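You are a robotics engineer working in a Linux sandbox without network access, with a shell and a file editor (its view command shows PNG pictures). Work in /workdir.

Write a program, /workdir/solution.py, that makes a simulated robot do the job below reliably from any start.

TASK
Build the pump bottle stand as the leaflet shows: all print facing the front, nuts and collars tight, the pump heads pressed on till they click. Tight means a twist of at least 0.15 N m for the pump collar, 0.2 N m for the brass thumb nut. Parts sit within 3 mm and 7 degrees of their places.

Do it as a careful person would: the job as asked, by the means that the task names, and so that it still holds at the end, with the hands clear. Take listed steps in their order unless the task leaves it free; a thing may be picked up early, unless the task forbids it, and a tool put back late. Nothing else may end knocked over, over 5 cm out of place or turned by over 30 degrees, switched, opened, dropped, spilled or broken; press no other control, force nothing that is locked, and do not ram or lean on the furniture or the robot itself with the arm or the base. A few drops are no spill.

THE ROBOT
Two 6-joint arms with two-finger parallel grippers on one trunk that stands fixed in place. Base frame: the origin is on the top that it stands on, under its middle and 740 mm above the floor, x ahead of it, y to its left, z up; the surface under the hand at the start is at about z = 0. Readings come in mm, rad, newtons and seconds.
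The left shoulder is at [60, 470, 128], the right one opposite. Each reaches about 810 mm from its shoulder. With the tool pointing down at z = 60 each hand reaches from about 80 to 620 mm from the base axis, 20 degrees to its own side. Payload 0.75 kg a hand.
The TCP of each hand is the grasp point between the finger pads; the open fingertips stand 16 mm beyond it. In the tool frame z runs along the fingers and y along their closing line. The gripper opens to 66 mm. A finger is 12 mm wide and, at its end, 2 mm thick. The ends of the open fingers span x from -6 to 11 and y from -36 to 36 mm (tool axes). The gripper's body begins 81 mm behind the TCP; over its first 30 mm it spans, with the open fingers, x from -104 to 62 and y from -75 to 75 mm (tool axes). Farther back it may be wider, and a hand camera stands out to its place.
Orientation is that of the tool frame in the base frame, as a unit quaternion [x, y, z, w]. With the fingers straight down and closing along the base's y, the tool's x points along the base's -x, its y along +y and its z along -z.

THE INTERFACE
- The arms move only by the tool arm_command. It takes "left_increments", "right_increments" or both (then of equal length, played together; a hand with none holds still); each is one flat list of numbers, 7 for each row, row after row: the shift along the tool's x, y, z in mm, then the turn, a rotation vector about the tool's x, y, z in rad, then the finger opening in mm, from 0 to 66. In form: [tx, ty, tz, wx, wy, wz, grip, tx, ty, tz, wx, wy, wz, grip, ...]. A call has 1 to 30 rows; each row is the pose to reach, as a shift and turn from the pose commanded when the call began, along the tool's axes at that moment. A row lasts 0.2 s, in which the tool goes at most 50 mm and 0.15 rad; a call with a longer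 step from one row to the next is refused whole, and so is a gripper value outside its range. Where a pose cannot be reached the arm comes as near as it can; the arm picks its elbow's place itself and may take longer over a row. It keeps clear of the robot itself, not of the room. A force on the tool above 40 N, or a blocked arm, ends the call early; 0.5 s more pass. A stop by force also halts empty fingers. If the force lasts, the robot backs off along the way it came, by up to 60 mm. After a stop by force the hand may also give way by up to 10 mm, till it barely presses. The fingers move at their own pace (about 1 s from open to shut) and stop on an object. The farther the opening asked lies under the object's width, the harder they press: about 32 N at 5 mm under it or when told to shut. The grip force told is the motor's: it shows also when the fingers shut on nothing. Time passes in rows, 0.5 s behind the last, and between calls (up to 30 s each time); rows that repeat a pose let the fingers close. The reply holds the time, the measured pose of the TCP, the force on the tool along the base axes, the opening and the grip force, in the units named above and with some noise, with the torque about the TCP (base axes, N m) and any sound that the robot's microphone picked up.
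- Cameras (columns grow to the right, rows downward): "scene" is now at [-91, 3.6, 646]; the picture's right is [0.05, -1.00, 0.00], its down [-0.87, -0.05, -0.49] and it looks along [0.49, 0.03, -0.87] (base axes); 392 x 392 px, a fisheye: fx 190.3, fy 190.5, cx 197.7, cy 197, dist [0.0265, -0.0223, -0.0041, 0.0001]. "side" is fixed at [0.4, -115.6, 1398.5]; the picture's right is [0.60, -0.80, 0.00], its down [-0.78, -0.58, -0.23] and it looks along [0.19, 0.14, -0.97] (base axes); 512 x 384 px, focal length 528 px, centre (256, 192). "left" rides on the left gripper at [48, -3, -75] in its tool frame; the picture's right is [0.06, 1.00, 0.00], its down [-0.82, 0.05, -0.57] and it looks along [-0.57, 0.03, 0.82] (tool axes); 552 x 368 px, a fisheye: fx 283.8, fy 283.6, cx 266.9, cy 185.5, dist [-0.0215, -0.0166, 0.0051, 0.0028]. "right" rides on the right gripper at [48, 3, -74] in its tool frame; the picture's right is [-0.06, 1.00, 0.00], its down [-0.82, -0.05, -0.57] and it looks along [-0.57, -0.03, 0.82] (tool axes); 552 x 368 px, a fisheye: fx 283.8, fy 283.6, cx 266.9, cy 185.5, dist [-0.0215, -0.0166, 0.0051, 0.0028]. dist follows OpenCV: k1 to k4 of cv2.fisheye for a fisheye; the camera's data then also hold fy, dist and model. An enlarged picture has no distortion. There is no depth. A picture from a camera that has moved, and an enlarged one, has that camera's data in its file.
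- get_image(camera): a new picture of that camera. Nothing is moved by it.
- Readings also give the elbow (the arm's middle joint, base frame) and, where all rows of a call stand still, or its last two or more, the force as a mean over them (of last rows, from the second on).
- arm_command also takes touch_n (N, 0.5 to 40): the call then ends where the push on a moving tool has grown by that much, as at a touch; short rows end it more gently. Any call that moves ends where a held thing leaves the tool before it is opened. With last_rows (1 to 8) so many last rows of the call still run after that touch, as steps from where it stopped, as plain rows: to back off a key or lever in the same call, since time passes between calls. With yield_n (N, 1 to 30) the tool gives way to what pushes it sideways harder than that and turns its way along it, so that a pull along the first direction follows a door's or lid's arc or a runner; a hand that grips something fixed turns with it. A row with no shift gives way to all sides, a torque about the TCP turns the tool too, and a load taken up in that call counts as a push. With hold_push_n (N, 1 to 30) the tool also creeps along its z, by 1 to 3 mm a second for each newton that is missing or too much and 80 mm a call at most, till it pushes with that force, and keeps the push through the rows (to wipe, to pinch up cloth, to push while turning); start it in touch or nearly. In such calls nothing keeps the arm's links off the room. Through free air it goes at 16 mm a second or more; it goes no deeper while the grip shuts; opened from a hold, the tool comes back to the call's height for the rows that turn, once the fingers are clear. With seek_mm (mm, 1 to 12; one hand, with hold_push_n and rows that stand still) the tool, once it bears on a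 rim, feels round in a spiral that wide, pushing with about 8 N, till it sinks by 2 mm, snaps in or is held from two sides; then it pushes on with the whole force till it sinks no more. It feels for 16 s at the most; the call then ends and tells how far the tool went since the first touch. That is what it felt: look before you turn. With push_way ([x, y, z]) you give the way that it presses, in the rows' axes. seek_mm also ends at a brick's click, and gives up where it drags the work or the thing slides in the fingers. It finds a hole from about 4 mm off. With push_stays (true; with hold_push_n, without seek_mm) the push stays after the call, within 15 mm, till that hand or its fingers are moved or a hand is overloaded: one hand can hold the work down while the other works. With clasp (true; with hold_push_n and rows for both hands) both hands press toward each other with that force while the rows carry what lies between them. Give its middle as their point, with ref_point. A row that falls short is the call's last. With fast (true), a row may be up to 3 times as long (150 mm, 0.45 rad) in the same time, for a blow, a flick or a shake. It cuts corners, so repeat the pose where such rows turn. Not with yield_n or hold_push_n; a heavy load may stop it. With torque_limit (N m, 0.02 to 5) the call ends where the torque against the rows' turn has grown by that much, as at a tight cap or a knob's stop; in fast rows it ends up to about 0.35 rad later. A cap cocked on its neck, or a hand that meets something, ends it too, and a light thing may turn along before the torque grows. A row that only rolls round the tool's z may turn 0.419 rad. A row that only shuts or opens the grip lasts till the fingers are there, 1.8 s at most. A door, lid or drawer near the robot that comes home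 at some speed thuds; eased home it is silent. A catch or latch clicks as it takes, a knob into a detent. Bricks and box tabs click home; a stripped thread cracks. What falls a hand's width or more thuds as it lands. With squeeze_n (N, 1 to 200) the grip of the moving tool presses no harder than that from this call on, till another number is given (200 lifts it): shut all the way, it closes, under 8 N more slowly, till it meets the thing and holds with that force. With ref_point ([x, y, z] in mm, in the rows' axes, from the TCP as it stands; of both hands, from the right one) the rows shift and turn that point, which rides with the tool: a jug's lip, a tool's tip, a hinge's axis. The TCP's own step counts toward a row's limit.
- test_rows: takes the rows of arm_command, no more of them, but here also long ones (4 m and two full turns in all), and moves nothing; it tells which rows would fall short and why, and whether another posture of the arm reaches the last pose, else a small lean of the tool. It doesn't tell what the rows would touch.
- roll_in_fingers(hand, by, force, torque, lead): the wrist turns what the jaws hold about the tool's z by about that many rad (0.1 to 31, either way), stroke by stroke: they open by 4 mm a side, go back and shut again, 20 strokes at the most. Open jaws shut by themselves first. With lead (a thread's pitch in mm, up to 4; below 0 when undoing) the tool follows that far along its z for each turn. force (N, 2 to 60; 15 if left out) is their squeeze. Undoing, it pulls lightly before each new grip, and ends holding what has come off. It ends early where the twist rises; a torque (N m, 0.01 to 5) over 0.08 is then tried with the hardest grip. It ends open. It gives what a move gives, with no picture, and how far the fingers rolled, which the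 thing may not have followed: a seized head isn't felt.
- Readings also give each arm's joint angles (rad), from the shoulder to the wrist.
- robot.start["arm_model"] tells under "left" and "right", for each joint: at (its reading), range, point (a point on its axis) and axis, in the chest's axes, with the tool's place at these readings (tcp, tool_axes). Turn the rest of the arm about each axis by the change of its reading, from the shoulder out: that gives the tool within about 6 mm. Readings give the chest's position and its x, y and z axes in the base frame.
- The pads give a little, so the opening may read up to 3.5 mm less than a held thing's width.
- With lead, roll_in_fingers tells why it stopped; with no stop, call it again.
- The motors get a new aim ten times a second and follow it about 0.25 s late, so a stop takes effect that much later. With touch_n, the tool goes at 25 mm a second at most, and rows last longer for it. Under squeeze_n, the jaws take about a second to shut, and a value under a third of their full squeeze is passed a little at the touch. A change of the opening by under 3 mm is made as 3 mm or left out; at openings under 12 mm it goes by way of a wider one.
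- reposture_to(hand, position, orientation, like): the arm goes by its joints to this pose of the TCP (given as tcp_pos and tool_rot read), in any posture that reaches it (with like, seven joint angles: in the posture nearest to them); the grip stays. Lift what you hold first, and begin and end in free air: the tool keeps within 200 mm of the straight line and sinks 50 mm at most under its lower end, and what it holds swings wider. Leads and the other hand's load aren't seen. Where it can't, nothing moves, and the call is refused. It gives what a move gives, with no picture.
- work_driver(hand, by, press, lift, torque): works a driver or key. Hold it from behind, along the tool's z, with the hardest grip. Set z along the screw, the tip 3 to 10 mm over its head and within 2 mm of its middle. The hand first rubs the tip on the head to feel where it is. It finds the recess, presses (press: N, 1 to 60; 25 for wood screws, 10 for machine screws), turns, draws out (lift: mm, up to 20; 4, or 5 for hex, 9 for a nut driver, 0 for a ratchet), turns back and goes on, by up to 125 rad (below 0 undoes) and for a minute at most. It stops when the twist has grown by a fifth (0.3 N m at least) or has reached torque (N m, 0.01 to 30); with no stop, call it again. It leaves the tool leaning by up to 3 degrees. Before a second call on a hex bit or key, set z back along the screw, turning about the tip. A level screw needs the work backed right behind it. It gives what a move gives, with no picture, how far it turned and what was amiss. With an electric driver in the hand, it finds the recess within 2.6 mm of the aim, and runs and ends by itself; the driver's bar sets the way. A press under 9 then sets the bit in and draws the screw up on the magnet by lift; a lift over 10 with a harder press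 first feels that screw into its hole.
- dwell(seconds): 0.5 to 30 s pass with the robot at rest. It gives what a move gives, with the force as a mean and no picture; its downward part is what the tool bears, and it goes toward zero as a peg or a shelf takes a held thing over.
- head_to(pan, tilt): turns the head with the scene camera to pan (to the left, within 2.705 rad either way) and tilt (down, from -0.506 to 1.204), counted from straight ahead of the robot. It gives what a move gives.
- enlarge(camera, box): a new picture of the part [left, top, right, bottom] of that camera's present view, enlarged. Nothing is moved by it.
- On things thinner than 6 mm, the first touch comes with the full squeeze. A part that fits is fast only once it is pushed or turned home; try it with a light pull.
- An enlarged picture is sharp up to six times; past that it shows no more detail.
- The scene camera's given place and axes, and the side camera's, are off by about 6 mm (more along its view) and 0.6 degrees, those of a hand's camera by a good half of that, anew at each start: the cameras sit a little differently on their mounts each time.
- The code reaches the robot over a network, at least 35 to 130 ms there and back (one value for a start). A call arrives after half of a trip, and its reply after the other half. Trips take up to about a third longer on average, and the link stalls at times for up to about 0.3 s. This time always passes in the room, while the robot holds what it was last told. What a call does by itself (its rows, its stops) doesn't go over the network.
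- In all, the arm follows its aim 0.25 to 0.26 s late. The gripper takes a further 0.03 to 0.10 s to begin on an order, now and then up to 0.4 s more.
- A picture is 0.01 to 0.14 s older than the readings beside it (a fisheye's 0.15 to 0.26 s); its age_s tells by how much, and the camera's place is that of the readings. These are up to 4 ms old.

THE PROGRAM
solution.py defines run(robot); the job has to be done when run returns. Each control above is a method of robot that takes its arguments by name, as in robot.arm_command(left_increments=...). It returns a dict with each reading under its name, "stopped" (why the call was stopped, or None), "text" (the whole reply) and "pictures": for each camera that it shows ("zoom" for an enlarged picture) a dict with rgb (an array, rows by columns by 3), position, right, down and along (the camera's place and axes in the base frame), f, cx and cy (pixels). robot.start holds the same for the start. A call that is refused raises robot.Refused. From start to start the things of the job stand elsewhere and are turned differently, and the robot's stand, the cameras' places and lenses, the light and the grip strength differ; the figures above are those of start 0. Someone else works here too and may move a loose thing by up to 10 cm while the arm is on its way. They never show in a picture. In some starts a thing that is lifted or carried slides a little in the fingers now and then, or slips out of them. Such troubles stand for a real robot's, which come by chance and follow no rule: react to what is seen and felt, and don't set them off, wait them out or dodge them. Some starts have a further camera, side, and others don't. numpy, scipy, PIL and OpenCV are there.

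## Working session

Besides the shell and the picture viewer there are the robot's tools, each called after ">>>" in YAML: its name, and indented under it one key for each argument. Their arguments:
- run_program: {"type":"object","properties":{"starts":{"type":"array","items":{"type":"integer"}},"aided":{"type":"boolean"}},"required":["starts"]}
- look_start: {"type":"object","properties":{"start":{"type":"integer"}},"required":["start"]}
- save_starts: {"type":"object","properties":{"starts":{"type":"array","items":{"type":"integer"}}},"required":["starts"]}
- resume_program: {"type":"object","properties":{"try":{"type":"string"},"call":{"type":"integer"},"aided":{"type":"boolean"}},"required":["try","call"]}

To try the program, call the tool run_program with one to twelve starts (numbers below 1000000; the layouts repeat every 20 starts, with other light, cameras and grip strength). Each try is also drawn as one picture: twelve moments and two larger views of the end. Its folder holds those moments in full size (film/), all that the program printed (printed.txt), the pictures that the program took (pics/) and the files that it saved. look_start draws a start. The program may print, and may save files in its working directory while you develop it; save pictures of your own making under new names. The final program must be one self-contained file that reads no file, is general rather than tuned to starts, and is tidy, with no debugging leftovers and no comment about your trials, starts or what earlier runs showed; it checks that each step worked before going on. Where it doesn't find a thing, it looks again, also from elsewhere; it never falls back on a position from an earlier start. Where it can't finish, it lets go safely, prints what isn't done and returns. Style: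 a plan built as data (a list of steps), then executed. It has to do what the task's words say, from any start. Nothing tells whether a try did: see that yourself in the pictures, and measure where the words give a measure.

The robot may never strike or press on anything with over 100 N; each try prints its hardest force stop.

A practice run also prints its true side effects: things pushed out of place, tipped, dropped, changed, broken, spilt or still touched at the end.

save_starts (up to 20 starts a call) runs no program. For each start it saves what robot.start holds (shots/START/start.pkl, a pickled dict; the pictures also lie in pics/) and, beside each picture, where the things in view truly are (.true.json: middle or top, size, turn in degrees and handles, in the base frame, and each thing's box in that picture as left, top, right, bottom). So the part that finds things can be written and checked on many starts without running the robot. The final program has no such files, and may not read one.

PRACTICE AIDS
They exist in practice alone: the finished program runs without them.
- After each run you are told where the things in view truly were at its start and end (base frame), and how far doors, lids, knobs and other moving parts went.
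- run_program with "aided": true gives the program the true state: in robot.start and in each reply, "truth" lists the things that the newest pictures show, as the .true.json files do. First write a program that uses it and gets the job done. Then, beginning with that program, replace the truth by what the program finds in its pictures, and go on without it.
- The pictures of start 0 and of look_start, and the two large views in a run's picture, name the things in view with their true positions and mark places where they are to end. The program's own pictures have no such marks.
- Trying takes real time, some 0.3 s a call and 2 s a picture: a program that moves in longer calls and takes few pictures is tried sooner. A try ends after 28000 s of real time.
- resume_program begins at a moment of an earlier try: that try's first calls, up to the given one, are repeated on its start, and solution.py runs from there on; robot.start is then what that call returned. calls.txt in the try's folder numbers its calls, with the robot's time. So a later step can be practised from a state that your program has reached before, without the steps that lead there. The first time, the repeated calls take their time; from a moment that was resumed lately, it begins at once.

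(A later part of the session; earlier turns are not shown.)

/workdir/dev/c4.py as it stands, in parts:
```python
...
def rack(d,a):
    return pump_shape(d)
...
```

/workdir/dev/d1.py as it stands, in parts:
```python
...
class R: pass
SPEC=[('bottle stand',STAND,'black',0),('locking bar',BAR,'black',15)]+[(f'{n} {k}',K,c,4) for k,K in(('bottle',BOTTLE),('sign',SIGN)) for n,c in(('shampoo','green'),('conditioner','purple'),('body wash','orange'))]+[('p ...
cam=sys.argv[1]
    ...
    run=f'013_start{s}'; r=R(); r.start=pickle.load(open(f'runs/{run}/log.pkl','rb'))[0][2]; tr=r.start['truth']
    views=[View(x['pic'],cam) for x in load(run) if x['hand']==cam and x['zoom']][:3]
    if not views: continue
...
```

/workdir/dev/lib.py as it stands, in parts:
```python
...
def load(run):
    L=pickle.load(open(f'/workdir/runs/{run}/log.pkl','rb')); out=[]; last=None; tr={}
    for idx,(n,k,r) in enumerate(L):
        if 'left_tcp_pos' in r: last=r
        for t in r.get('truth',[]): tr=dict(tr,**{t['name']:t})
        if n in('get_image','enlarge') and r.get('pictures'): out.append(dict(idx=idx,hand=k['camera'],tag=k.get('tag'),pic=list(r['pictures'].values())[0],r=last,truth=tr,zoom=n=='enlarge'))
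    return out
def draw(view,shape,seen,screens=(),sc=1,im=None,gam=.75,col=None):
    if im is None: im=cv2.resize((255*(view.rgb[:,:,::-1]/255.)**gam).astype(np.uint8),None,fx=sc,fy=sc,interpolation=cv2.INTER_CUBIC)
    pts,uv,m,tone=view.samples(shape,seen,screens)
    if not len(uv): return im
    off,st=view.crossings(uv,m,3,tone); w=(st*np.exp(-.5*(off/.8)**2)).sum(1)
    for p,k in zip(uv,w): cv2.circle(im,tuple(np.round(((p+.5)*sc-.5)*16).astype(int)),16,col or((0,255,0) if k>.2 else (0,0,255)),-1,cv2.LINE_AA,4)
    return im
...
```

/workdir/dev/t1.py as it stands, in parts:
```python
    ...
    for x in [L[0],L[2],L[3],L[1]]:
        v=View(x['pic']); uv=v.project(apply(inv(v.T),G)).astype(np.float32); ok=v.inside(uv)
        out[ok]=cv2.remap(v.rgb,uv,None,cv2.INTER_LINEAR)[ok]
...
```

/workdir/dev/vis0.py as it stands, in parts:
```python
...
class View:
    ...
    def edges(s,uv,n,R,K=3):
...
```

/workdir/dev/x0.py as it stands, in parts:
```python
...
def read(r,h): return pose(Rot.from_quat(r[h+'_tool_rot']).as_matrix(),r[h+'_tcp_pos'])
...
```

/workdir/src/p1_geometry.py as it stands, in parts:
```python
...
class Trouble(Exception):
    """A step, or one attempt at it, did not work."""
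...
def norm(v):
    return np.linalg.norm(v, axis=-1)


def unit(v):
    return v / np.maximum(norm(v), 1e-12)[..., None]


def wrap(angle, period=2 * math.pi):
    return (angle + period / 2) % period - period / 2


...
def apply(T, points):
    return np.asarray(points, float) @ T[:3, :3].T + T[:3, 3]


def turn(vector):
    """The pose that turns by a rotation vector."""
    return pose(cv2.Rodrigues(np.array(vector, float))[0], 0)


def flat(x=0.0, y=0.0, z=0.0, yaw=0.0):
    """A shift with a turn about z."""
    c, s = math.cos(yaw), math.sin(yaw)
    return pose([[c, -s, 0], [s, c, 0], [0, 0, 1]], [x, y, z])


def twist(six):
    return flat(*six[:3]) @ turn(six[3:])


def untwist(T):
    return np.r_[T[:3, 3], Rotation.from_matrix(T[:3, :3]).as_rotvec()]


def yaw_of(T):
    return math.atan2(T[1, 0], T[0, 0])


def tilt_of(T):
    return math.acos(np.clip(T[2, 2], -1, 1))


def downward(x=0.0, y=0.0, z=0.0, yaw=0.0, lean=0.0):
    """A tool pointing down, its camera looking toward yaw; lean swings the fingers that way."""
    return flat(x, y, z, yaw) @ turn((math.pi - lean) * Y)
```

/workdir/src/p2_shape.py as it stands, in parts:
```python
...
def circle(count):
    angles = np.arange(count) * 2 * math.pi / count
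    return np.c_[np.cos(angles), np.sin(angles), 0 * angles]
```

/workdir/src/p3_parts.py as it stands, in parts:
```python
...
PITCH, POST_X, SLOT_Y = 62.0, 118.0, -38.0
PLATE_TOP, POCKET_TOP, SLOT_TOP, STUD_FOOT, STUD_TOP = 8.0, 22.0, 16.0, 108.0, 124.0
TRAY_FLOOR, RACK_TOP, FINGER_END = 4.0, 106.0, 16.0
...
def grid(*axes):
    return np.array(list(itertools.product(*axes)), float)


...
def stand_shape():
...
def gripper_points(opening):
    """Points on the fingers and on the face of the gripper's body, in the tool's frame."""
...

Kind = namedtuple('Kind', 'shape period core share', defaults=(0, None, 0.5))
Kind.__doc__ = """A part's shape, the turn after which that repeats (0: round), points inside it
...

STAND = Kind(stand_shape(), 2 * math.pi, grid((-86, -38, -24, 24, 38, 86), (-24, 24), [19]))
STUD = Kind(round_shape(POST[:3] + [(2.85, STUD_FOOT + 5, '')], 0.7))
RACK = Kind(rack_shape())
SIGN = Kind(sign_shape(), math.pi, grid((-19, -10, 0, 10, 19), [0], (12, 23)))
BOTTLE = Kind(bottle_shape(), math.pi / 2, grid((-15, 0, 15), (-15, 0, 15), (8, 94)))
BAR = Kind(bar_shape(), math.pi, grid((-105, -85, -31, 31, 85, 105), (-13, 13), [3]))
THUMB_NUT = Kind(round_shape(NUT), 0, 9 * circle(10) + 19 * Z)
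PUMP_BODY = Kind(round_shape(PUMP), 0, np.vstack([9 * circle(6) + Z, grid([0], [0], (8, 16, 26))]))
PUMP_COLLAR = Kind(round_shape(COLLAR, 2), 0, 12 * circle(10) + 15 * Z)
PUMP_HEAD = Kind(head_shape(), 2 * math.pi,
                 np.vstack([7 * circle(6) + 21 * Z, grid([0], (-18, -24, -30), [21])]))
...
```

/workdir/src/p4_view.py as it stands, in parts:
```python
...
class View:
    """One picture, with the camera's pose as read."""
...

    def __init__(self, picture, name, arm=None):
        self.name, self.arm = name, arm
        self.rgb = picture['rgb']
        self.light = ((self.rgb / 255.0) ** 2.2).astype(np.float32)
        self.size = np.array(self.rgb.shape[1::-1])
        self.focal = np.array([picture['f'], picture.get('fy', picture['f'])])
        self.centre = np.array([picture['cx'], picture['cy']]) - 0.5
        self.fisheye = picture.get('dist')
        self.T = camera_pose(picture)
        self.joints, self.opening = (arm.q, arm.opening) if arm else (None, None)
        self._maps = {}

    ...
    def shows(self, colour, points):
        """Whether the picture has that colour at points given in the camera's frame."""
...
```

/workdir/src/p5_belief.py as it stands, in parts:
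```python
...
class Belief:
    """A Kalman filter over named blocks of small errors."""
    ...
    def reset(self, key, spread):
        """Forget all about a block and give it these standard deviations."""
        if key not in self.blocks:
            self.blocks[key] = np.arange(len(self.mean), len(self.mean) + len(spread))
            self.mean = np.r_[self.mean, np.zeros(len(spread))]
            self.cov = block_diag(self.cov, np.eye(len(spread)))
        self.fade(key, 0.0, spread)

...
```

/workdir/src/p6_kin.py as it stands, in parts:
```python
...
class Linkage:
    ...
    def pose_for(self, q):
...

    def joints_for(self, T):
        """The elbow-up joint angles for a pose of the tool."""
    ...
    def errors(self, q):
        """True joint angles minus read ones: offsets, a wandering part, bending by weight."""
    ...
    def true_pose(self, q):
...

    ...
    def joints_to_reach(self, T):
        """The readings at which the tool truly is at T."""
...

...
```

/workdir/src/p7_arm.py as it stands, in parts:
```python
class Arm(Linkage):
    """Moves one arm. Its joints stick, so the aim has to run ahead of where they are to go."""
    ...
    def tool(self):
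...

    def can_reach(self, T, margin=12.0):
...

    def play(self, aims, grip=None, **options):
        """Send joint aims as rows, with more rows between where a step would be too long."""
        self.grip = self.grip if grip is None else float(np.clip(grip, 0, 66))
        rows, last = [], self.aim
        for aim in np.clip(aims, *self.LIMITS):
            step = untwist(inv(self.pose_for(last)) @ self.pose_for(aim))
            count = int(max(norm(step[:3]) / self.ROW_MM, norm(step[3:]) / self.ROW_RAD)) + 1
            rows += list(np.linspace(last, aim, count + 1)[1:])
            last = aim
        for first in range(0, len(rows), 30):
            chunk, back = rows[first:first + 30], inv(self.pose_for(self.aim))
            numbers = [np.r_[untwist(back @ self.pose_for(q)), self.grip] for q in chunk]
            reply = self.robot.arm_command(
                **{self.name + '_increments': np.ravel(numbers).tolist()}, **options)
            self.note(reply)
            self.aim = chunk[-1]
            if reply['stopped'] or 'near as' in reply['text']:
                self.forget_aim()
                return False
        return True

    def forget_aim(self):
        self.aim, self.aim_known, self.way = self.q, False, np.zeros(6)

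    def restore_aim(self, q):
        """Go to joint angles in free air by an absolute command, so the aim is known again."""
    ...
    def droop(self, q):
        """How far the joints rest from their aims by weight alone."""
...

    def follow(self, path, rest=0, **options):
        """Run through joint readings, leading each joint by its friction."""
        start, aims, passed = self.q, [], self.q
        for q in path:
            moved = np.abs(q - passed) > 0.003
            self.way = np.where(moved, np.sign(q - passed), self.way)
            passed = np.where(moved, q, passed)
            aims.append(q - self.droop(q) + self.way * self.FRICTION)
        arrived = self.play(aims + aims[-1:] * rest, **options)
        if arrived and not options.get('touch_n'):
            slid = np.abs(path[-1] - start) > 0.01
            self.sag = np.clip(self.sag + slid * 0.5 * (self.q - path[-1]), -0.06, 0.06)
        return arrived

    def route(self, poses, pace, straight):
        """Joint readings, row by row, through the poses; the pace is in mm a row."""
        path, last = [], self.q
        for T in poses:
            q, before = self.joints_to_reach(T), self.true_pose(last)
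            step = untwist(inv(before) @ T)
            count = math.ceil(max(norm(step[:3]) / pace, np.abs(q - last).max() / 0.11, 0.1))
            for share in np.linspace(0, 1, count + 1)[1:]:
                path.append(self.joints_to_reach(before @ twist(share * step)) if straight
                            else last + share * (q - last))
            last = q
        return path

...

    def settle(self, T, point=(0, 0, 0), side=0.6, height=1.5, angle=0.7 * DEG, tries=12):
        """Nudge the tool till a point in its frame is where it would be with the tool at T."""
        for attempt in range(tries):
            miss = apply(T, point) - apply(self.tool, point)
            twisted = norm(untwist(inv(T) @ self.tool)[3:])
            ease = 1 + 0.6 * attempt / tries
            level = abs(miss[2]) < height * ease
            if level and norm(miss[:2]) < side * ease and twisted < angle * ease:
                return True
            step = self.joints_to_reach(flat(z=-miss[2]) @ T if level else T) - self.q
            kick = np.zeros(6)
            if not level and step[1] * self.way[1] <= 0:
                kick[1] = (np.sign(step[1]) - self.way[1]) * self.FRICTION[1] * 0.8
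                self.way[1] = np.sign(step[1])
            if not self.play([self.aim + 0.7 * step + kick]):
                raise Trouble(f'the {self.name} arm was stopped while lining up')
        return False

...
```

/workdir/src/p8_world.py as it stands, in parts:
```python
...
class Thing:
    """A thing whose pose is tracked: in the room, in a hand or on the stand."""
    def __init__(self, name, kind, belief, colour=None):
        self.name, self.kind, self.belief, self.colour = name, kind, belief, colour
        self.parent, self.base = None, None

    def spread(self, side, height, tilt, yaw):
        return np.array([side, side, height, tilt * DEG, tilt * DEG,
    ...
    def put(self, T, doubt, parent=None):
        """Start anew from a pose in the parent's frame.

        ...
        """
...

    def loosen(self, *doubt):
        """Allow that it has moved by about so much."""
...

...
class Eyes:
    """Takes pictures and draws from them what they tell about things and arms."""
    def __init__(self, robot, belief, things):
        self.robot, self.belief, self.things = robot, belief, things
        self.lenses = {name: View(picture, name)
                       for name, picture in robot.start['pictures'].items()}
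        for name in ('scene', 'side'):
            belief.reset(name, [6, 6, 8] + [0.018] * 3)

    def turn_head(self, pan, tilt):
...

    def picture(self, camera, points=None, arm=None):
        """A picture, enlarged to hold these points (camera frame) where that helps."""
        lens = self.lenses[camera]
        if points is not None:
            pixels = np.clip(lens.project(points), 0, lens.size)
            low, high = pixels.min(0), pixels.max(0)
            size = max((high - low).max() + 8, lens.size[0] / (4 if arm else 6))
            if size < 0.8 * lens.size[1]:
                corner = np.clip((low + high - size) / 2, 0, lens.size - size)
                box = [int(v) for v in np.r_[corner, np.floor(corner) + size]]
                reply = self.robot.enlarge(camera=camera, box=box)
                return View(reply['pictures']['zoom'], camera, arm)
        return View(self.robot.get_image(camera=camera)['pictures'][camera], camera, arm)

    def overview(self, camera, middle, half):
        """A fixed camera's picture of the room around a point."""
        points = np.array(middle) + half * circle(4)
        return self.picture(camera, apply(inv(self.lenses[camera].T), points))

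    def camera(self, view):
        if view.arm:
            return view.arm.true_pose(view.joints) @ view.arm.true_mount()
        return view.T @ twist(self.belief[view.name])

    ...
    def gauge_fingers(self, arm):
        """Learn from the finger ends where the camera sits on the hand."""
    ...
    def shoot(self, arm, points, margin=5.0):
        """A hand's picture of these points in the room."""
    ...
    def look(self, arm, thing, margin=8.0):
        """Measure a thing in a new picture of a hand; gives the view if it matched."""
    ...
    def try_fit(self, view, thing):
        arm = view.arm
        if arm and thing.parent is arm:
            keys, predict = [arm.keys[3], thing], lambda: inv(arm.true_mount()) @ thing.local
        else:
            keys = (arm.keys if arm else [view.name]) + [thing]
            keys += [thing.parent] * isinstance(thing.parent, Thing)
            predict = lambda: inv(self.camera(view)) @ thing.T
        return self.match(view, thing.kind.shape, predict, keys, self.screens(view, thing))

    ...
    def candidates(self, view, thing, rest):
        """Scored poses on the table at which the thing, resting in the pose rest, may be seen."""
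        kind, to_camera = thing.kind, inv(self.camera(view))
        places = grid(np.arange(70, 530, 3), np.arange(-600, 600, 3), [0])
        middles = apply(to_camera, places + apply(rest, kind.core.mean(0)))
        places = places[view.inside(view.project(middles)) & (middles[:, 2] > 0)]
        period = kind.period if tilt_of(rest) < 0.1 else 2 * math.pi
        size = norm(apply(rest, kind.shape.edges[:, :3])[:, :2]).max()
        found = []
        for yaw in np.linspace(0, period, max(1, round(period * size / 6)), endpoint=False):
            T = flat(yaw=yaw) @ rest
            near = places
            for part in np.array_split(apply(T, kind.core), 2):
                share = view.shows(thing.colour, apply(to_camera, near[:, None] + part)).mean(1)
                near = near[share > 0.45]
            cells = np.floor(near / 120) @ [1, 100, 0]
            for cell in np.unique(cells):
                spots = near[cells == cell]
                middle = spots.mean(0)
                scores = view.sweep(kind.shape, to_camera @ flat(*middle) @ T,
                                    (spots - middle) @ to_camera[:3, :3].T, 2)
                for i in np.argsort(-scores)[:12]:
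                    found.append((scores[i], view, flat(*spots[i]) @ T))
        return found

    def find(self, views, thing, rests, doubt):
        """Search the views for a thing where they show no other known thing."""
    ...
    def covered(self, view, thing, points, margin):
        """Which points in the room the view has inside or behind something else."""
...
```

```bash
cd /workdir; python3 - <<'E'
p='/workdir/src/p3_parts.py'; s=open(p).read()
s=s.replace("STAND = Kind(stand_shape(), 2 * math.pi, grid((-86, -38, -24, 24, 38, 86), (-24, 24), [19]))",
"""STAND = Kind(stand_shape(), 2 * math.pi,
             np.vstack([grid((-86, -38, -24, 24, 38, 86), (-24, 24), [19]),
                        grid((-78, -46, -16, 16, 46, 78), (-41.5, -35), [14])]))""")
open(p,'w').write(s)
p='/workdir/src/p8_world.py'; s=open(p).read()
s=s.replace("""        for name in ('scene', 'side'):
            belief.reset(name, [6, 6, 8] + [0.018] * 3)
""","""        belief.reset('scene', [6, 6, 8] + [0.018] * 3)
""")
s=s.replace("""    def overview(self, camera, middle, half):
        \"\"\"A fixed camera's picture of the room around a point.\"\"\"
        points = np.array(middle) + half * circle(4)
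        return self.picture(camera, apply(inv(self.lenses[camera].T), points))
""","""    def overview(self, middle, half):
        \"\"\"The scene camera's picture of the room around a point.\"\"\"
        points = np.array(middle) + half * circle(4)
        to_camera = inv(self.camera(self.lenses['scene']))
        return self.picture('scene', apply(to_camera, points))
""")
s=s.replace("(arm.keys if arm else [view.name])","(arm.keys if arm else ['scene'])").replace("twist(self.belief[view.name])","twist(self.belief['scene'])")
s=s.replace("View(picture, name)\n                       for name","View(picture) for name").replace("['zoom'], camera, arm)","['zoom'], arm)").replace("[camera], camera, arm)","[camera], arm)")
s=s.replace("near = near[share > 0.45]","near = near[share > 0.55]")
open(p,'w').write(s)
p='/workdir/src/p4_view.py'; s=open(p).read()
s=s.replace("""    def __init__(self, picture, name, arm=None):
        self.name, self.arm = name, arm
""","""    def __init__(self, picture, arm=None):
        self.arm = arm
""")
open(p,'w').write(s)
p='/workdir/dev/d1.py'; s=open(p).read()
s=s.replace("View(x['pic'],cam)","View(x['pic'])"); open(p,'w').write(s)

p='/workdir/src/p7_arm.py'; s=open(p).read()
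old=s[s.index("    def route(self"):s.index("    def settle(self")]
new='''    def route(self, poses, pace):
        """Joint readings, row by row, through the poses; the pace is in mm a row.

        The tool goes straight, but by its joints where it has to turn far.
        """
        path, last = [], self.q
        for T in poses:
            q, before = self.joints_to_reach(T), self.true_pose(last)
            step, swing = untwist(inv(before) @ T), np.abs(q - last).max()
            count = math.ceil(max(norm(step[:3]) / pace, swing / 0.11, 0.1))
            for share in np.linspace(0, 1, count + 1)[1:]:
                path.append(self.joints_to_reach(before @ twist(share * step)) if swing < 0.7
                            else last + share * (q - last))
            last = q
        return path

    def travel(self, *poses, pace=25.0, rest=1, **options):
        """Move through free air."""
        if not self.follow(self.route(poses, pace), rest, **options):
            raise Trouble(f'the {self.name} arm was stopped on its way')

    def lowest(self, T):
        """The lowest point of the fingers and what they hold, with the tool at T."""
        points = np.array([FINGER_END * Z])
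        if self.held:
            points = np.vstack([points, apply(self.held.local, self.held.kind.shape.edges[:, :3])])
        points = apply(T, points)
        return points[points[:, 2].argmin()]

    def within_reach(self, T):
        """The pose T, leant about its lowest point if it can't be reached otherwise."""
        pivot = self.lowest(T)
        axis = unit(np.cross(pivot - self.shoulder, Z))
        for lean in np.arange(0, 41, 2) * DEG:
            leant = flat(*pivot) @ turn(lean * axis) @ flat(*-pivot) @ T
            if self.can_reach(leant):
                return leant
        raise Trouble(f'the {self.name} arm can not reach there')

    def raised(self, T, height):
        """The pose over T at which nothing of the hand or its load is under that height."""
        return self.within_reach(flat(z=max(0, height - self.lowest(T)[2])) @ T)

'''
s=s.replace(old,new)
s=s.replace("""        self.aim, self.aim_known, self.way = self.q, False, np.zeros(6)
""","""        self.aim, self.aim_known, self.way = self.q - self.droop(self.q), False, np.zeros(6)
""")
s=s.replace("if arrived and not options.get('touch_n'):","if arrived and free:").replace("def follow(self, path, rest=0, **options):","def follow(self, path, rest=0, free=True, **options):")
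open(p,'w').write(s)
E
cat > src/p9_job.py <<'E'


# ---------------------------------------------------------------- how each part is handled

def grip(height, yaw, lean=0, x=0.0):
    """A tool pose in a part's frame, with the finger ends at that height (angles in degrees)."""
    return downward(x, 0, height, yaw * DEG, lean * DEG) @ flat(z=-FINGER_END)


Handling = namedtuple('Handling', 'store seat entry top width same grips ahead')
Handling.__doc__ = """The height at which a part is stored, its seat (y, z) on the stand, the height
over the seat at which it begins to go in, its own top, its width between the fingers, the turn
that makes no difference to the job, its grips with the best first, and how far the hand goes
past the seat to see it."""

ANY_TURN, NO_TURN = 15 * DEG, 360 * DEG
HANDLING = {
    SIGN: Handling(TRAY_FLOOR, (SLOT_Y, 8), 8, 26, 46, NO_TURN,
                   [grip(13, 90, 15), grip(13, 90, 25)], 0),
    BOTTLE: Handling(TRAY_FLOOR, (0, 8), 14, 122, 24, NO_TURN,
                     [grip(104, 90 + d) for d in (0, 25, -25, 50, -50)], 0),
    BAR: Handling(15, (0, 108), 22, 5, 38, 180 * DEG, [grip(-1.5, 180), grip(-1.5, 180, 12)], 0),
    THUMB_NUT: Handling(TRAY_FLOOR, (0, 113), 11, 22, 25, ANY_TURN, [grip(6, -90)], 28),
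    PUMP_BODY: Handling(RACK_TOP, (0, 130), 100, 32, 13, ANY_TURN, [grip(6, -90, 10)], 0),
    PUMP_COLLAR: Handling(TRAY_FLOOR, (0, 117), 46, 17, 32, ANY_TURN, [grip(4, -90)], 28),
    PUMP_HEAD: Handling(TRAY_FLOOR, (0, 151), 12, 25, 25, NO_TURN,
                        [grip(11, -90, lean) for lean in (0, -8, -14)], 28)}

ON_TRAY = (3, 0.3, 0.1, 4)
NUDGED = (2, 0.05, 0.05, 2)
IN_HAND = (1.2, 1.2, 1.5, 2)
ON_STAND = (0.6, 0.5, 0.5, 1)
TABLE_VIEWS = [((300, 0, 0), 200), ((330, 300, 0), 210), ((330, -300, 0), 210)]
WORK_X, WORK_Y, WORK_YAW, TURNING_X = 245.0, 8.0, 160 * DEG, 285.0


class Lost(Trouble):
    """A thing is not where it was believed to be."""


class Builder:
    """Carries out the steps of the plan."""

    def __init__(self, robot, plan):
        self.robot, self.plan, self.belief = robot, plan, Belief()
        self.arms = {name: Arm(name, self.belief, robot) for name in MOUNTS}
        self.parts = {step.name: Thing(step.name, step.kind, self.belief, step.colour)
                      for step in plan}
        self.stand = self.parts['stand']
        self.rack = Thing('rack', RACK, self.belief)
        self.things = [*self.parts.values(), self.rack]
        self.eyes = Eyes(robot, self.belief, self.things)

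    def of_kind(self, kind):
        return [part for part in self.parts.values() if part.kind is kind]

    # ------------------------------------------------------------ getting about

    def ceiling(self):
        """A height that clears everything on the table."""
        tops = [apply(thing.T, thing.kind.shape.edges[:, :3])[:, 2].max()
                for thing in self.parts.values()
                if thing.base is not None and not isinstance(thing.parent, Arm)]
        return max([STUD_TOP + 15] + tops) + 18

    def cruise(self, arm, T, **options):
        """Go up, across over everything, and down to T."""
        height = self.ceiling()
        arm.travel(arm.raised(arm.tool, height), pace=15)
        above = arm.raised(T, height)
        if not arm.aim_known:
            arm.restore_aim(arm.q - arm.droop(arm.q))
        arm.travel(above, T, **options)

    def park(self, arm):
        T = downward(250, 600 * arm.side, 280)
        if norm(arm.tool[:3, 3] - T[:3, 3]) > 40:
            self.cruise(arm, T)

    def clearance(self, T, opening, but):
        """How far the gripper at T stays from the other things."""
        points = apply(T, gripper_points(opening))
        gaps = [points[:, 2].min()]
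        for thing in self.things:
            if thing is not but and thing.base is not None:
                local = apply(inv(thing.T), points)
                gaps += [(local @ planes[:, :3].T + planes[:, 3]).max(1).min()
                         for planes in thing.kind.shape.solids]
        return min(gaps)

    # ------------------------------------------------------------ finding

    def survey(self):
        """Clear the view and find all parts."""
        for arm in self.arms.values():
            arm.restore_aim(arm.joints_for(downward(250, 600 * arm.side, 280)))
        self.eyes.turn_head(0.0, 1.0)
        views = [self.eyes.overview(*where) for where in TABLE_VIEWS]
        for kind in (STAND, BOTTLE, BAR, SIGN, PUMP_BODY, THUMB_NUT, PUMP_HEAD, PUMP_COLLAR):
            for part in self.of_kind(kind):
                height = HANDLING[kind].store if kind is not STAND else 0
                self.eyes.find(views, part, [flat(z=height)], ON_TRAY)
        self.stand.put(flat(*self.stand.T[:2, 3], 0, yaw_of(self.stand.T)), (10, 0.05, 0.03, 2))
        pumps = np.array([p.T[:2, 3] for p in self.of_kind(PUMP_BODY) if p.base is not None])
        if len(pumps) > 1:
            along = np.linalg.svd(pumps - pumps.mean(0))[2][0]
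            self.rack.put(flat(*pumps.mean(0), 0, math.atan2(along[1], along[0])), (0, 0, 0, 0))

    def calibrate(self, arm):
        """Look at the stand from several sides, which shows the arm's errors."""
        middle, seen = self.stand.T[:3, 3], 0
        heading = math.atan2(*(middle - arm.shoulder)[1::-1])
        for i, (swing, z, lean) in enumerate(((35, 200, 0), (-35, 200, 0), (-105, 190, 0),
                                              (-15, 180, 20), (85, 180, 10))):
            T = downward(*middle[:2], z, heading + arm.side * swing * DEG, lean * DEG)
            T = arm.within_reach(flat(*(30 * unit(arm.shoulder - middle))[:2]) @ T @ flat(40))
            self.cruise(arm, T, grip=66, rest=2)
            if i == 0:
                self.eyes.gauge_fingers(arm)
            seen += self.eyes.look(arm, self.stand) is not None
        if seen < 4:
            raise Lost('the stand is not seen')

    def face_label(self, view, bottle):
        """Turn a bottle's frame so that its front is the side most likely to bear the label."""
        eye = self.eyes.camera(view)[:3, 3]
        for quarter in range(4):
            T = bottle.T @ flat(yaw=quarter * math.pi / 2)
            points = apply(T, grid((-12, -4, 4, 12), [-22], (44, 54, 64, 74, 82)))
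            points = points[~self.eyes.covered(view, bottle, points, 2.0)]
            if len(points) > 5 and unit(eye - apply(T, [0, -22, 60])) @ -T[:3, 1] > 0.1:
                plain = view.shows(bottle.colour, apply(inv(self.eyes.camera(view)), points))
                bottle.labels[quarter] += 0.5 - plain.mean()
        quarter = int(np.argmax(bottle.labels))
        if quarter:
            bottle.labels = np.roll(bottle.labels, -quarter)
            bottle.put(bottle.T @ flat(yaw=quarter * math.pi / 2), ON_TRAY)
        return not quarter and bottle.labels[0] > 0.2

    # ------------------------------------------------------------ the stand

    def set_up(self, step):
        """Slide the stand to where both arms reach all of it."""
        bar, pumps = self.parts['locking bar'], self.of_kind(PUMP_BODY)
        left = bar.T[1, 3] - 140
        right = max(pump.T[1, 3] for pump in pumps) + 55
        lane = (left + right) / 2
        near = 'left' if self.stand.T[1, 3] + lane > 0 else 'right'
        arm, other = sorted(self.arms.values(), key=lambda a: a.name != near)
        self.calibrate(arm)
        goal = flat(WORK_X, np.clip(WORK_Y, right + 100, left - 90), 0, WORK_YAW)
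        self.slide_stand(arm, lane, goal)
        self.park(arm)
        self.calibrate(other)
        self.park(other)

    def slide_stand(self, arm, lane, goal):
        stand, start = self.stand, self.stand.T
        swing = wrap(yaw_of(goal) - yaw_of(start))
        way = [flat(TURNING_X, lane, 0, yaw_of(start) + share * swing)
               for share in np.linspace(0, 1, 13)] + [goal]
        holds = [grip(12, side * 90) for side in (1, -1)]

        def strain(hold):
            rolls = np.unwrap([arm.joints_for(T @ hold)[5] for T in [start] + way])
            return np.abs(rolls).max()

        hold = min(holds, key=strain)
        self.cruise(arm, flat(z=40) @ stand.T @ hold, grip=64, rest=2)
        stand.loosen(*NUDGED)
        if not self.eyes.look(arm, stand):
            raise Lost('the stand is not seen')
        arm.travel(flat(z=18) @ stand.T @ hold, pace=10)
        arm.settle(flat(z=18) @ stand.T @ hold, side=1.5, height=3)
        arm.travel(stand.T @ hold, pace=8)
        arm.settle(stand.T @ hold, side=2, height=2)
        arm.set_grip(0)
        if abs(arm.opening - 50) > 4:
            raise Trouble('the grip on the stand failed')
        hold = inv(stand.T) @ arm.tool
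        arm.travel(*[T @ hold for T in way], pace=10, free=False)
        for _ in range(4):
            miss = goal @ hold @ inv(arm.tool)
            if norm(apply(miss, goal[:3, 3]) - goal[:3, 3]) < 4 and abs(yaw_of(miss)) < 2 * DEG:
                break
            arm.play([arm.aim + 0.8 * (arm.joints_to_reach(goal @ hold) - arm.q)])
        now = arm.tool @ inv(hold)
        stand.put(flat(*now[:2, 3], 0, yaw_of(now)), (5, 0.05, 0.03, 4))
        arm.travel(arm.tool, free=False)
        arm.set_grip(64)
        arm.travel(flat(z=50) @ arm.tool, pace=12)
        if not self.eyes.look(arm, stand):
            raise Lost('the stand is not seen')

    # ------------------------------------------------------------ picking up

    def seat(self, step):
        """Where a part belongs, in the stand's frame."""
        return flat(step.x, *HANDLING[step.kind].seat)

    def choose_grip(self, arm, part, step):
        """A turn of the part's frame and a grip that suit both its place and its seat."""
        how, choices = HANDLING[part.kind], []
        seat = self.stand.T @ self.seat(step)
        for rank, hold in enumerate(how.grips):
            for angle in np.arange(0, 2 * math.pi - 0.01, how.same):
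                T = part.T @ flat(yaw=angle) @ hold
                if all(arm.can_reach(flat(z=z) @ P) for P in (T, seat @ hold) for z in (0, 30)):
                    room = min(self.clearance(flat(z=z) @ T, how.width + 12, part) for z in (0, 20))
                    roll = abs(arm.joints_for(T)[5])
                    choices.append((rank + 0.3 * roll + max(0, 5 - room), angle, rank))
        if not choices:
            raise Trouble(f'the {part.name} is out of reach')
        _, angle, rank = min(choices)
        return flat(yaw=angle), how.grips[rank]

    def pick(self, arm, part, step):
        how = HANDLING[part.kind]
        for _ in range(5):
            spin, hold = self.choose_grip(arm, part, step)
            clear = how.top - apply(hold, FINGER_END * Z)[2]
            T = arm.within_reach(flat(z=clear + 40) @ part.T @ spin @ hold @ flat(12))
            self.cruise(arm, T, grip=min(66, how.width + 20), rest=2)
            part.loosen(*NUDGED)
            view = self.eyes.look(arm, part, 12)
            if not view:
                raise Lost(f'the {part.name} is not seen')
            if part.kind is not BOTTLE or self.face_label(view, part):
                break
        else:
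            raise Lost(f'no label is seen on the {part.name}')

        def over(height):
            return flat(z=height) @ part.T @ spin @ hold

        arm.travel(over(clear + 8), pace=12, rest=2, grip=how.width + 12)
        part.loosen(0.5, 0, 0, 0.5)
        if not self.eyes.look(arm, part):
            raise Lost(f'the {part.name} is not seen')
        arm.settle(over(clear + 8), side=1.2, height=4, angle=1.5 * DEG)
        arm.travel(over(0), pace=8)
        arm.settle(over(0), side=1.5, height=1.2, angle=1.5 * DEG)
        arm.set_grip(0)
        if not -4.5 < arm.opening - how.width < 2:
            arm.set_grip(how.width + 12)
            raise Lost(f'the grip on the {part.name} failed')
        local = inv(arm.tool) @ part.T @ spin
        part.put(flat(y=-apply(local, apply(hold, FINGER_END * Z))[1]) @ local, IN_HAND, arm)
        arm.held = part
        arm.travel(arm.within_reach(flat(z=how.entry + 12) @ arm.tool), pace=8, rest=2)
        self.check_held(arm)

    def check_held(self, arm):
        """Measure how the part sits in the fingers."""
        part = arm.held
        if arm.opening > HANDLING[part.kind].width - 6:
            for doubt in ((0.4, 0.4, 0.5, 0.5), (3, 3, 6, 6)):
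                part.loosen(*doubt)
                if self.eyes.look(arm, part):
                    return
        raise Lost(f'the {part.name} is not in the fingers')

    # ------------------------------------------------------------ putting in

    def guides(self, step):
        """The things on the stand that the part goes onto."""
        below = {PUMP_BODY: BOTTLE, PUMP_COLLAR: PUMP_BODY, PUMP_HEAD: PUMP_BODY}.get(step.kind)
        return [self.parts[other.name] for other in self.plan
                if other.kind is below and other.x == step.x]

    def goal(self, step):
        """Where the part's seat is in the room, centred on the thing under it."""
        T = self.stand.T @ self.seat(step)
        for guide in self.guides(step):
            T[:2, 3] = apply(guide.T, [0, 0, HANDLING[guide.kind].top])[:2]
        return T

    def see_seat(self, arm, step):
        """Measure the stand around the seat."""
        how = HANDLING[step.kind]
        reach = 130 if step.kind is BAR else 45
        points = apply(self.stand.T @ self.seat(step), reach * circle(8) * [1, 45 / reach, 1])
        view = self.eyes.shoot(arm, points)
        self.stand.loosen(0.3, 0, 0, 0.1)
        things = [self.stand] + (self.of_kind(BOTTLE) if step.kind is BAR else self.guides(step))
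        if not any([self.eyes.measure(view, thing) for thing in things]):
            raise Lost('the stand is not seen')

    def put_in(self, arm, part, step):
        how = HANDLING[part.kind]

        def over(height):
            return flat(z=height) @ self.goal(step) @ inv(part.local)

        self.cruise(arm, arm.within_reach(over(how.entry + 22) @ flat(-how.ahead)), rest=2)
        self.check_held(arm)
        self.see_seat(arm, step)
        for attempt in range(6):
            arm.travel(arm.within_reach(over(how.entry + 7)), pace=8, rest=2)
            self.check_held(arm)
            self.see_seat(arm, step)
            foot = part.local[:3, 3]
            arm.settle(over(how.entry + 6), foot, height=3)
            arm.travel(over(-2), pace=4, rest=2, free=False)
            gap = part.T[2, 3] - self.goal(step)[2, 3]
            print('   gap', attempt, gap, (inv(self.goal(step)) @ part.T)[:3, 3])
            if gap < 0.4 * how.entry:
                return
        raise Trouble(f'the {part.name} does not go in')

    def let_go(self, arm, part, step):
        how = HANDLING[part.kind]
        arm.set_grip(min(66, arm.opening + 12))
        arm.held = None
        part.put(self.seat(step), (1, 2, 1.5, 2), self.stand)
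        arm.travel(arm.within_reach(flat(z=how.top + 5) @ arm.tool if how.top < 50 else flat(z=35) @ arm.tool), pace=8, rest=2)
        ok = self.eyes.look(arm, part)
        off = inv(self.seat(step)) @ part.local
        print('   seated', ok is not None, off[:3, 3], tilt_of(off) / DEG, yaw_of(off) / DEG)

    def place(self, step):
        arm, part = self.arms[step.hand], self.parts[step.name]
        self.pick(arm, part, step)
        self.put_in(arm, part, step)
        self.let_go(arm, part, step)


# ---------------------------------------------------------------- the plan

Step = namedtuple('Step', 'action name kind colour hand x')
PRODUCTS = [('shampoo', 'green', -PITCH), ('conditioner', 'purple', 0.0),
            ('body wash', 'orange', PITCH)]

PLAN = [
    Step(Builder.set_up, 'stand', STAND, 'black', None, 0.0),
    *[Step(Builder.place, f'{name} sign', SIGN, colour, 'left', x) for name, colour, x in PRODUCTS],
    *[Step(Builder.place, f'{name} bottle', BOTTLE, colour, 'left', x)
      for name, colour, x in PRODUCTS],
    Step(Builder.place, 'locking bar', BAR, 'black', 'left', 0.0),
    *[Step(Builder.place, f'{name} thumb nut', THUMB_NUT, 'brass', 'right', x)
      for name, x in (('left', -POST_X), ('right', POST_X))],
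    *[Step(Builder.place, f'{name} pump body', PUMP_BODY, 'white', 'right', x)
      for name, _, x in PRODUCTS],
    *[Step(Builder.place, f'{name} pump collar', PUMP_COLLAR, 'steel', 'right', x)
      for name, _, x in PRODUCTS],
    *[Step(Builder.place, f'{name} pump head', PUMP_HEAD, 'black', 'right', x)
      for name, _, x in PRODUCTS]]
E
python3 - <<'E'
p='/workdir/src/p3_parts.py'; s=open(p).read()
old=s[s.index("Kind = namedtuple"):s.index("STAND = Kind")]
s=s.replace(old,'''class Kind:
    """A part's shape, the turn after which that repeats (0: round), points inside it at which
    its colour shows, and the share of its edges that a picture has to confirm."""

    def __init__(self, shape, period=0.0, core=None, share=0.5):
        self.shape, self.period, self.core, self.share = shape, period, core, share


''')
open(p,'w').write(s)
p='/workdir/src/p8_world.py'; s=open(p).read()
s=s.replace("        self.parent, self.base = None, None\n","        self.parent, self.base = None, None\n        self.labels = np.zeros(4)\n")
open(p,'w').write(s)
E
cat > dev/drive.py <<'E'
"""dev driver: runs the plan with logging, overlays and checkpoints"""
import sys; sys.path.insert(0,'/workdir/dev')
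import lib,io,traceback,json
from lib import *
class Robo:
    def __init__(s,robot,n=0): s._r=robot; s.start=robot.start; s.Refused=robot.Refused; s.n=n; s.t=0
    def __getattr__(s,name):
        def f(**k):
            r=getattr(s._r,name)(**k); s.n+=1; s.t=r.get('time_s',s.t)
            txt=r['text']
            if r.get('stopped') or name in('roll_in_fingers',) or any(x in k for x in('seek_mm','hold_push_n','torque_limit')) or 'near as' in txt or 'sound' in txt.lower() or 'hear' in txt.lower():
                keep=[l for l in txt.split('\n') if not l.startswith(('left_','right_','chest','head ','time_s'))]
                print(f'   [{s.n}] {name} stopped={r.get("stopped")}:',' | '.join(keep)[:400])
            return r
        return f
STATE=dict(robot=None,last=None,k=0)
_match=Eyes.match; _measure=Eyes.measure; _settle=Arm.settle; _grip=Arm.set_grip
def match(self,view,shape,nominal,keys,screens):
    before=nominal(); fit=_match(self,view,shape,nominal,keys,screens); STATE['last']=(view,shape,screens,fit,before); return fit
def measure(self,view,thing):
    T0=thing.T; ok=_measure(self,view,thing); view,shape,screens,fit,before=STATE['last']; n=STATE['robot'].n
    if fit is None: print(f'   [{n}] see {thing.name}: hidden'); return ok
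    d=inv(before)@fit.seen
    if view.arm or not ok or STATE.get('all'):
        print(f'   [{n}] see {thing.name}{" (held)" if isinstance(thing.parent,Arm) else ""}: {"ok" if ok else "FAIL"} {fit.share:.2f} s{fit.surprise:.1f} d={d[:3,3].round(1)} {(untwist(d)[3:]/DEG).round(1)}')
        os.makedirs('ov',exist_ok=True); STATE['k']+=1
        cv2.imwrite(f'ov/{n:04d}_{STATE["k"]:03d}.jpg',draw(view,shape,fit.seen,screens),[cv2.IMWRITE_JPEG_QUALITY,90])
    return ok
def settle(self,T,point=(0,0,0),**k):
    n=STATE['robot'].n; m0=apply(T,point)-apply(self.tool,point); r=_settle(self,T,point,**k); m=apply(T,point)-apply(self.tool,point)
    print(f'   [{n}] settle {r} {STATE["robot"].n-n} calls miss {m0.round(1)} -> {m.round(1)} {norm(untwist(inv(T)@self.tool)[3:])/DEG:.1f}deg'); return r
def set_grip(self,o,**k):
    r=_grip(self,o,**k); print(f'   [{STATE["robot"].n}] grip {o:.0f} -> {self.opening:.1f} force {self.reply[self.name+"_grip_force"]}'); return r
Eyes.match=match; Eyes.measure=measure; Arm.settle=settle; Arm.set_grip=set_grip
def named():
    d={k:v for k,v in vars(lib).items() if isinstance(v,Kind)}; d['PLAN']=PLAN; return d
class P(pickle.Pickler):
    def persistent_id(s,o):
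        if isinstance(o,Robo): return 'robot'
        if isinstance(o,Kind) or o is PLAN: return [k for k,v in named().items() if v is o][0]
class U(pickle.Unpickler):
    def persistent_load(s,i): return STATE['robot'] if i=='robot' else named()[i]
def checkpoint(b,i):
    os.makedirs('ck',exist_ok=True)
    for v in b.eyes.lenses.values(): v._maps={}
    with open(f'ck/{i}.pkl','wb') as f: P(f).dump((b,b.robot.n))
def resume(robot,run,i):
    R=STATE['robot']=Robo(robot); b,R.n=U(open(f'/workdir/runs/{run}/ck/{i}.pkl','rb')).load(); return b
def begin(robot):
    R=STATE['robot']=Robo(robot); b=Builder(R,PLAN); b.survey()
    print('survey',[(t.name,t.T[:2,3].round().tolist()) if t.base is not None else (t.name,None) for t in b.things if t.base is None or t.kind is STAND]); return b
def steps(b,first,last,do=None):
    for i in range(first,last):
        s=PLAN[i]; checkpoint(b,i); print(f'== {i} {s.name} call {b.robot.n} t={b.robot.t:.0f}')
        try: (do or (lambda s:s.action(b,s)))(s)
        except Exception: traceback.print_exc(file=sys.stdout); return
    checkpoint(b,last); print(f'== end call {b.robot.n} t={b.robot.t:.0f}')
E
cat > solution.py <<'E'
import sys; sys.path.insert(0,'/workdir/dev')
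from drive import *
def run(robot):
    b=begin(robot); steps(b,0,8)
E
python3 -c "import solution" && python3 dev/d1.py scene 102 | cut -c1-150
```

```text
102 35s sta 0.99 | bar 0.96 | bot 0.94 | bot 0.96 | bot 0.97 | sig 0.97 | sig 0.92 | sig 0.93 | bod 0.91 | bod 0.90 | bod 0.92 | nut 0.98 | nut 0.98 |
```

>>> run_program:
  starts: [103]

```text
start 103: the program ran to its end; ended at 81 s after 38 calls; force stops 1, the hardest at 42 N; side effects: stand base is still touched; picture: runs/014_start103/film.png
truly, at the start (base frame, mm): bottle stand middle [258.0, 15.0, 62.0], turned -86.0 degrees; shampoo bottle middle [383.0, 330.0, 65.0], turned -91.0 degrees; shampoo sign middle [207.0, 263.0, 17.0], turned -91.0 degrees; pump body middle [390.0, -200.0, 72.0], turned -90.0 degrees; conditioner bottle middle [382.0, 246.0, 65.0], turned -91.0 degrees; conditioner sign middle [209.0, 403.0, 17.0], turned -91.0 degrees; pump body middle [390.0, -270.0, 72.0], turned -90.0 degrees; body wash bottle middle [385.0, 414.0, 65.0], turned -91.0 degrees; body wash sign middle [208.0, 333.0, 17.0], turned -91.0 degrees; pump body middle [390.0, -340.0, 72.0], turned -90.0 degrees; locking bar middle [283.0, 332.0, 18.0], turned -91.0 degrees; pump collar middle [255.0, -200.0, 13.0], turned -90.0 degrees; pump head middle [314.0, -200.0, 17.0], turned -90.0 degrees; pump collar middle [255.0, -270.0, 13.0], turned -90.0 degrees; pump head middle [314.0, -270.0, 17.0], turned -90.0 degrees; pump collar middle [255.0, -340.0, 13.0], turned -90.0 degrees
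truly, at the end (base frame, mm): bottle stand middle [258.0, 15.0, 62.0], turned -86.0 degrees; shampoo bottle middle [383.0, 330.0, 65.0], turned -91.0 degrees; shampoo sign middle [207.0, 263.0, 17.0], turned -91.0 degrees; pump body middle [390.0, -200.0, 72.0], turned -90.0 degrees; conditioner bottle middle [382.0, 246.0, 65.0], turned -91.0 degrees; conditioner sign middle [209.0, 403.0, 17.0], turned -91.0 degrees; pump body middle [390.0, -270.0, 72.0], turned -90.0 degrees; body wash bottle middle [385.0, 414.0, 65.0], turned -91.0 degrees; body wash sign middle [208.0, 333.0, 17.0], turned -91.0 degrees; pump body middle [390.0, -340.0, 72.0], turned -90.0 degrees; locking bar middle [283.0, 332.0, 18.0], turned -91.0 degrees; pump collar middle [255.0, -200.0, 13.0], turned -90.0 degrees; pump head middle [314.0, -200.0, 17.0], turned -90.0 degrees; pump collar middle [255.0, -270.0, 13.0], turned -90.0 degrees; pump head middle [314.0, -270.0, 17.0], turned -90.0 degrees; pump collar middle [255.0, -340.0, 13.0], turned -90.0 degrees
survey [('stand', [258.0, 12.0])]
== 0 stand call 7 t=6
   [11] see stand: ok 0.98 s1.9 d=[ -1.8 -11.2   3.8] [-3.  -0.9 -0.7]
   [14] see stand: ok 0.98 s0.8 d=[-0.2 -0.2 -0.4] [ 0.1 -0.1 -0. ]
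   [17] see stand: ok 0.95 s1.4 d=[-1.3  0.3 -0.7] [ 0.1  0.1 -0.1]
   [20] see stand: ok 0.94 s1.4 d=[1.  0.  0.5] [ 0.2 -0.1 -0. ]
   [23] see stand: ok 0.96 s1.2 d=[ 0.2 -0.   0.7] [ 0.1 -0.1  0. ]
   [26] see stand: ok 0.96 s1.6 d=[-0.2  0.  -0.3] [ 0.   0.3 -0.1]
   [27] settle True 1 calls miss [-1.8  0.4 -1.3] -> [-0.1 -0.5  1.2] 0.3deg
   [38] arm_command stopped=stopped in row 1 (left hand): the force on the tool passed its limit at 42 N (the readings are from after the stop); the commanded pose is now the measured one: left joints allow a turn about the tool's z of: [4.189, -1.745] | stops so far: 1, the hardest at 42 N | stopped in row 1 (left hand): the force on the tool passed its limit at 42 N (the readings are from after the stop); the commanded pose is now the measured one
Traceback (most recent call last):
  File "/workdir/dev/drive.py", line 55, in steps
    try: (do or (lambda s:s.action(b,s)))(s)
         ~~~~~~~~~~~~~~~~~~~~~~~~~~~~~~~~^^^
  File "/workdir/dev/drive.py", line 55, in <lambda>
    try: (do or (lambda s:s.action(b,s)))(s)
                          ~~~~~~~~^^^^^
  File "/workdir/src/p9_job.py", line 152, in set_up
    self.slide_stand(arm, lane, goal)
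    ~~~~~~~~~~~~~~~~^^^^^^^^^^^^^^^^^
  File "/workdir/src/p9_job.py", line 176, in slide_stand
    arm.settle(stand.T @ hold, side=2, height=2)
    ~~~~~~~~~~^^^^^^^^^^^^^^^^^^^^^^^^^^^^^^^^^^
  File "/workdir/dev/drive.py", line 30, in settle
    n=STATE['robot'].n; m0=apply(T,point)-apply(self.tool,point); r=_settle(self,T,point,**k); m=apply(T,point)-apply(self.tool,point)
                                                                    ~~~~~~~^^^^^^^^^^^^^^^^^^
  File "/workdir/src/p7_arm.py", line 148, in settle
    raise Trouble(f'the {self.name} arm was stopped while lining up')
lib.Trouble: the left arm was stopped while lining up
```

```bash
cd /workdir; python3 - <<'E'
p='/workdir/src/p7_arm.py'; s=open(p).read()
s=s.replace("""            if reply['stopped'] or 'near as' in reply['text']:
                self.forget_aim()
                return False
""","""            if reply['stopped'] or 'near as' in reply['text']:
                self.forget_aim()
                return False
""")
s=s.replace("""        self.aim, self.aim_known, self.way = self.q - self.droop(self.q), False, np.zeros(6)
""","""        \"\"\"After a stop or a move that the robot made by itself, guess where it is aiming.\"\"\"
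        reset = 'is now the measured one' in self.reply['text']
        self.aim = self.q if reset else self.q - self.droop(self.q)
        self.aim_known, self.way = False, np.zeros(6)
""")
s=s.replace("""        for attempt in range(tries):
            miss =""","""        first = self.aim
        for attempt in range(tries):
            miss =""")
s=s.replace("""            step = self.joints_to_reach(flat(z=-miss[2]) @ T if level else T) - self.q
""","""            if self.strain() > 16:
                self.play([first])
                return False
            step = self.joints_to_reach(flat(z=-miss[2]) @ T if level else T) - self.q
""")
s=s.replace("""    def follow(self""","""    def strain(self):
        \"\"\"How far the tool is held off the place that it would take in free air.\"\"\"
        free = self.pose_for(self.aim + self.droop(self.q) - self.way * self.FRICTION)
        return norm((free - self.pose_for(self.q))[:3, 3])

    def follow(self""")
open(p,'w').write(s)
p='/workdir/src/p9_job.py'; s=open(p).read()
s=s.replace("holds = [grip(12, side * 90)","holds = [grip(14, side * 90)").replace("flat(z=40) @ stand.T @ hold, grip=64","flat(z=40) @ stand.T @ hold, grip=57").replace("arm.set_grip(64)","arm.set_grip(57)")
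s=s.replace("arm.settle(flat(z=18) @ stand.T @ hold, side=1.5, height=3)","arm.settle(flat(z=16) @ stand.T @ hold, side=1.0, height=3)").replace("flat(z=18) @ stand.T","flat(z=16) @ stand.T")
open(p,'w').write(s)
p='/workdir/dev/drive.py'; s=open(p).read()
s=s.replace("""except Exception: traceback.print_exc(file=sys.stdout); return""","""except Exception as e: print('!!',repr(e),[(f.name,f.lineno) for f in traceback.extract_tb(e.__traceback__) if 'src' in f.filename]); return""")
s=s.replace("""{norm(untwist(inv(T)@self.tool)[3:])/DEG:.1f}deg')""","""{norm(untwist(inv(T)@self.tool)[3:])/DEG:.1f}deg strain {self.strain():.1f}')""")
open(p,'w').write(s)
E
```

```text
(no output)
```

>>> run_program:
  starts: [103]

```text
start 103: the program ran to its end; ended at 79 s after 32 calls; force stops 0; side effects: stand base is still touched; picture: runs/015_start103/film.png
truly, at the start (base frame, mm): bottle stand middle [258.0, 15.0, 62.0], turned -86.0 degrees; shampoo bottle middle [383.0, 330.0, 65.0], turned -91.0 degrees; shampoo sign middle [207.0, 263.0, 17.0], turned -91.0 degrees; pump body middle [390.0, -200.0, 72.0], turned -90.0 degrees; conditioner bottle middle [382.0, 246.0, 65.0], turned -91.0 degrees; conditioner sign middle [209.0, 403.0, 17.0], turned -91.0 degrees; pump body middle [390.0, -270.0, 72.0], turned -90.0 degrees; body wash bottle middle [385.0, 414.0, 65.0], turned -91.0 degrees; body wash sign middle [208.0, 333.0, 17.0], turned -91.0 degrees; pump body middle [390.0, -340.0, 72.0], turned -90.0 degrees; locking bar middle [283.0, 332.0, 18.0], turned -91.0 degrees; pump collar middle [255.0, -200.0, 13.0], turned -90.0 degrees; pump head middle [314.0, -200.0, 17.0], turned -90.0 degrees; pump collar middle [255.0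, -270.0, 13.0], turned -90.0 degrees; pump head middle [314.0, -270.0, 17.0], turned -90.0 degrees; pump collar middle [255.0, -340.0, 13.0], turned -90.0 degrees
truly, at the end (base frame, mm): bottle stand middle [263.0, 33.0, 62.0], turned -96.0 degrees; shampoo bottle middle [383.0, 330.0, 65.0], turned -91.0 degrees; shampoo sign middle [207.0, 263.0, 17.0], turned -91.0 degrees; pump body middle [390.0, -200.0, 72.0], turned -90.0 degrees; conditioner bottle middle [382.0, 246.0, 65.0], turned -91.0 degrees; conditioner sign middle [209.0, 403.0, 17.0], turned -91.0 degrees; pump body middle [390.0, -270.0, 72.0], turned -90.0 degrees; body wash bottle middle [385.0, 414.0, 65.0], turned -91.0 degrees; body wash sign middle [208.0, 333.0, 17.0], turned -91.0 degrees; pump body middle [390.0, -340.0, 72.0], turned -90.0 degrees; locking bar middle [283.0, 332.0, 18.0], turned -91.0 degrees; pump collar middle [255.0, -200.0, 13.0], turned -90.0 degrees; pump head middle [314.0, -200.0, 17.0], turned -90.0 degrees; pump collar middle [255.0, -270.0, 13.0], turned -90.0 degrees; pump head middle [314.0, -270.0, 17.0], turned -90.0 degrees; pump collar middle [255.0, -340.0, 13.0], turned -90.0 degrees
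survey [('stand', [258.0, 11.0])]
== 0 stand call 7 t=6
   [11] see stand: ok 0.98 s1.7 d=[ -2.3 -11.    3.7] [-2.7 -0.9 -0.6]
   [14] see stand: ok 0.98 s0.9 d=[ 0.1  0.3 -0.4] [ 0.1 -0.1 -0.1]
   [17] see stand: ok 0.96 s1.7 d=[-1.3 -0.1 -0.4] [-0.1 -0.  -0.2]
   [20] see stand: ok 0.95 s1.5 d=[1.1 0.5 0.6] [ 0.2 -0.  -0.1]
   [23] see stand: ok 0.97 s1.2 d=[-0.3  0.1  0.6] [0.1 0.  0.1]
   [26] see stand: ok 0.97 s1.1 d=[ 0.1  0.2 -0.1] [-0.1  0.2 -0. ]
   [27] settle True 2 calls miss [-0.9  0.7 -0.2] -> [-0.9 -0.2  1.1] 0.4deg strain 2.8
   [30] settle True 0 calls miss [ 0.2 -0.3 -1.4] -> [ 0.2 -0.3 -1.4] 0.3deg strain 0.7
   [31] grip 0 -> 51.0 force 31.2
   [32] arm_command stopped=stopped in row 18 (left hand): the held thing left the tool; the commanded pose is now the measured one: left joints allow a turn about the tool's z of: [2.967, -2.967] | stopped in row 18 (left hand): the held thing left the tool; the commanded pose is now the measured one
!! Trouble('the left arm was stopped on its way') [('set_up', 152), ('slide_stand', 181), ('travel', 117)]
```

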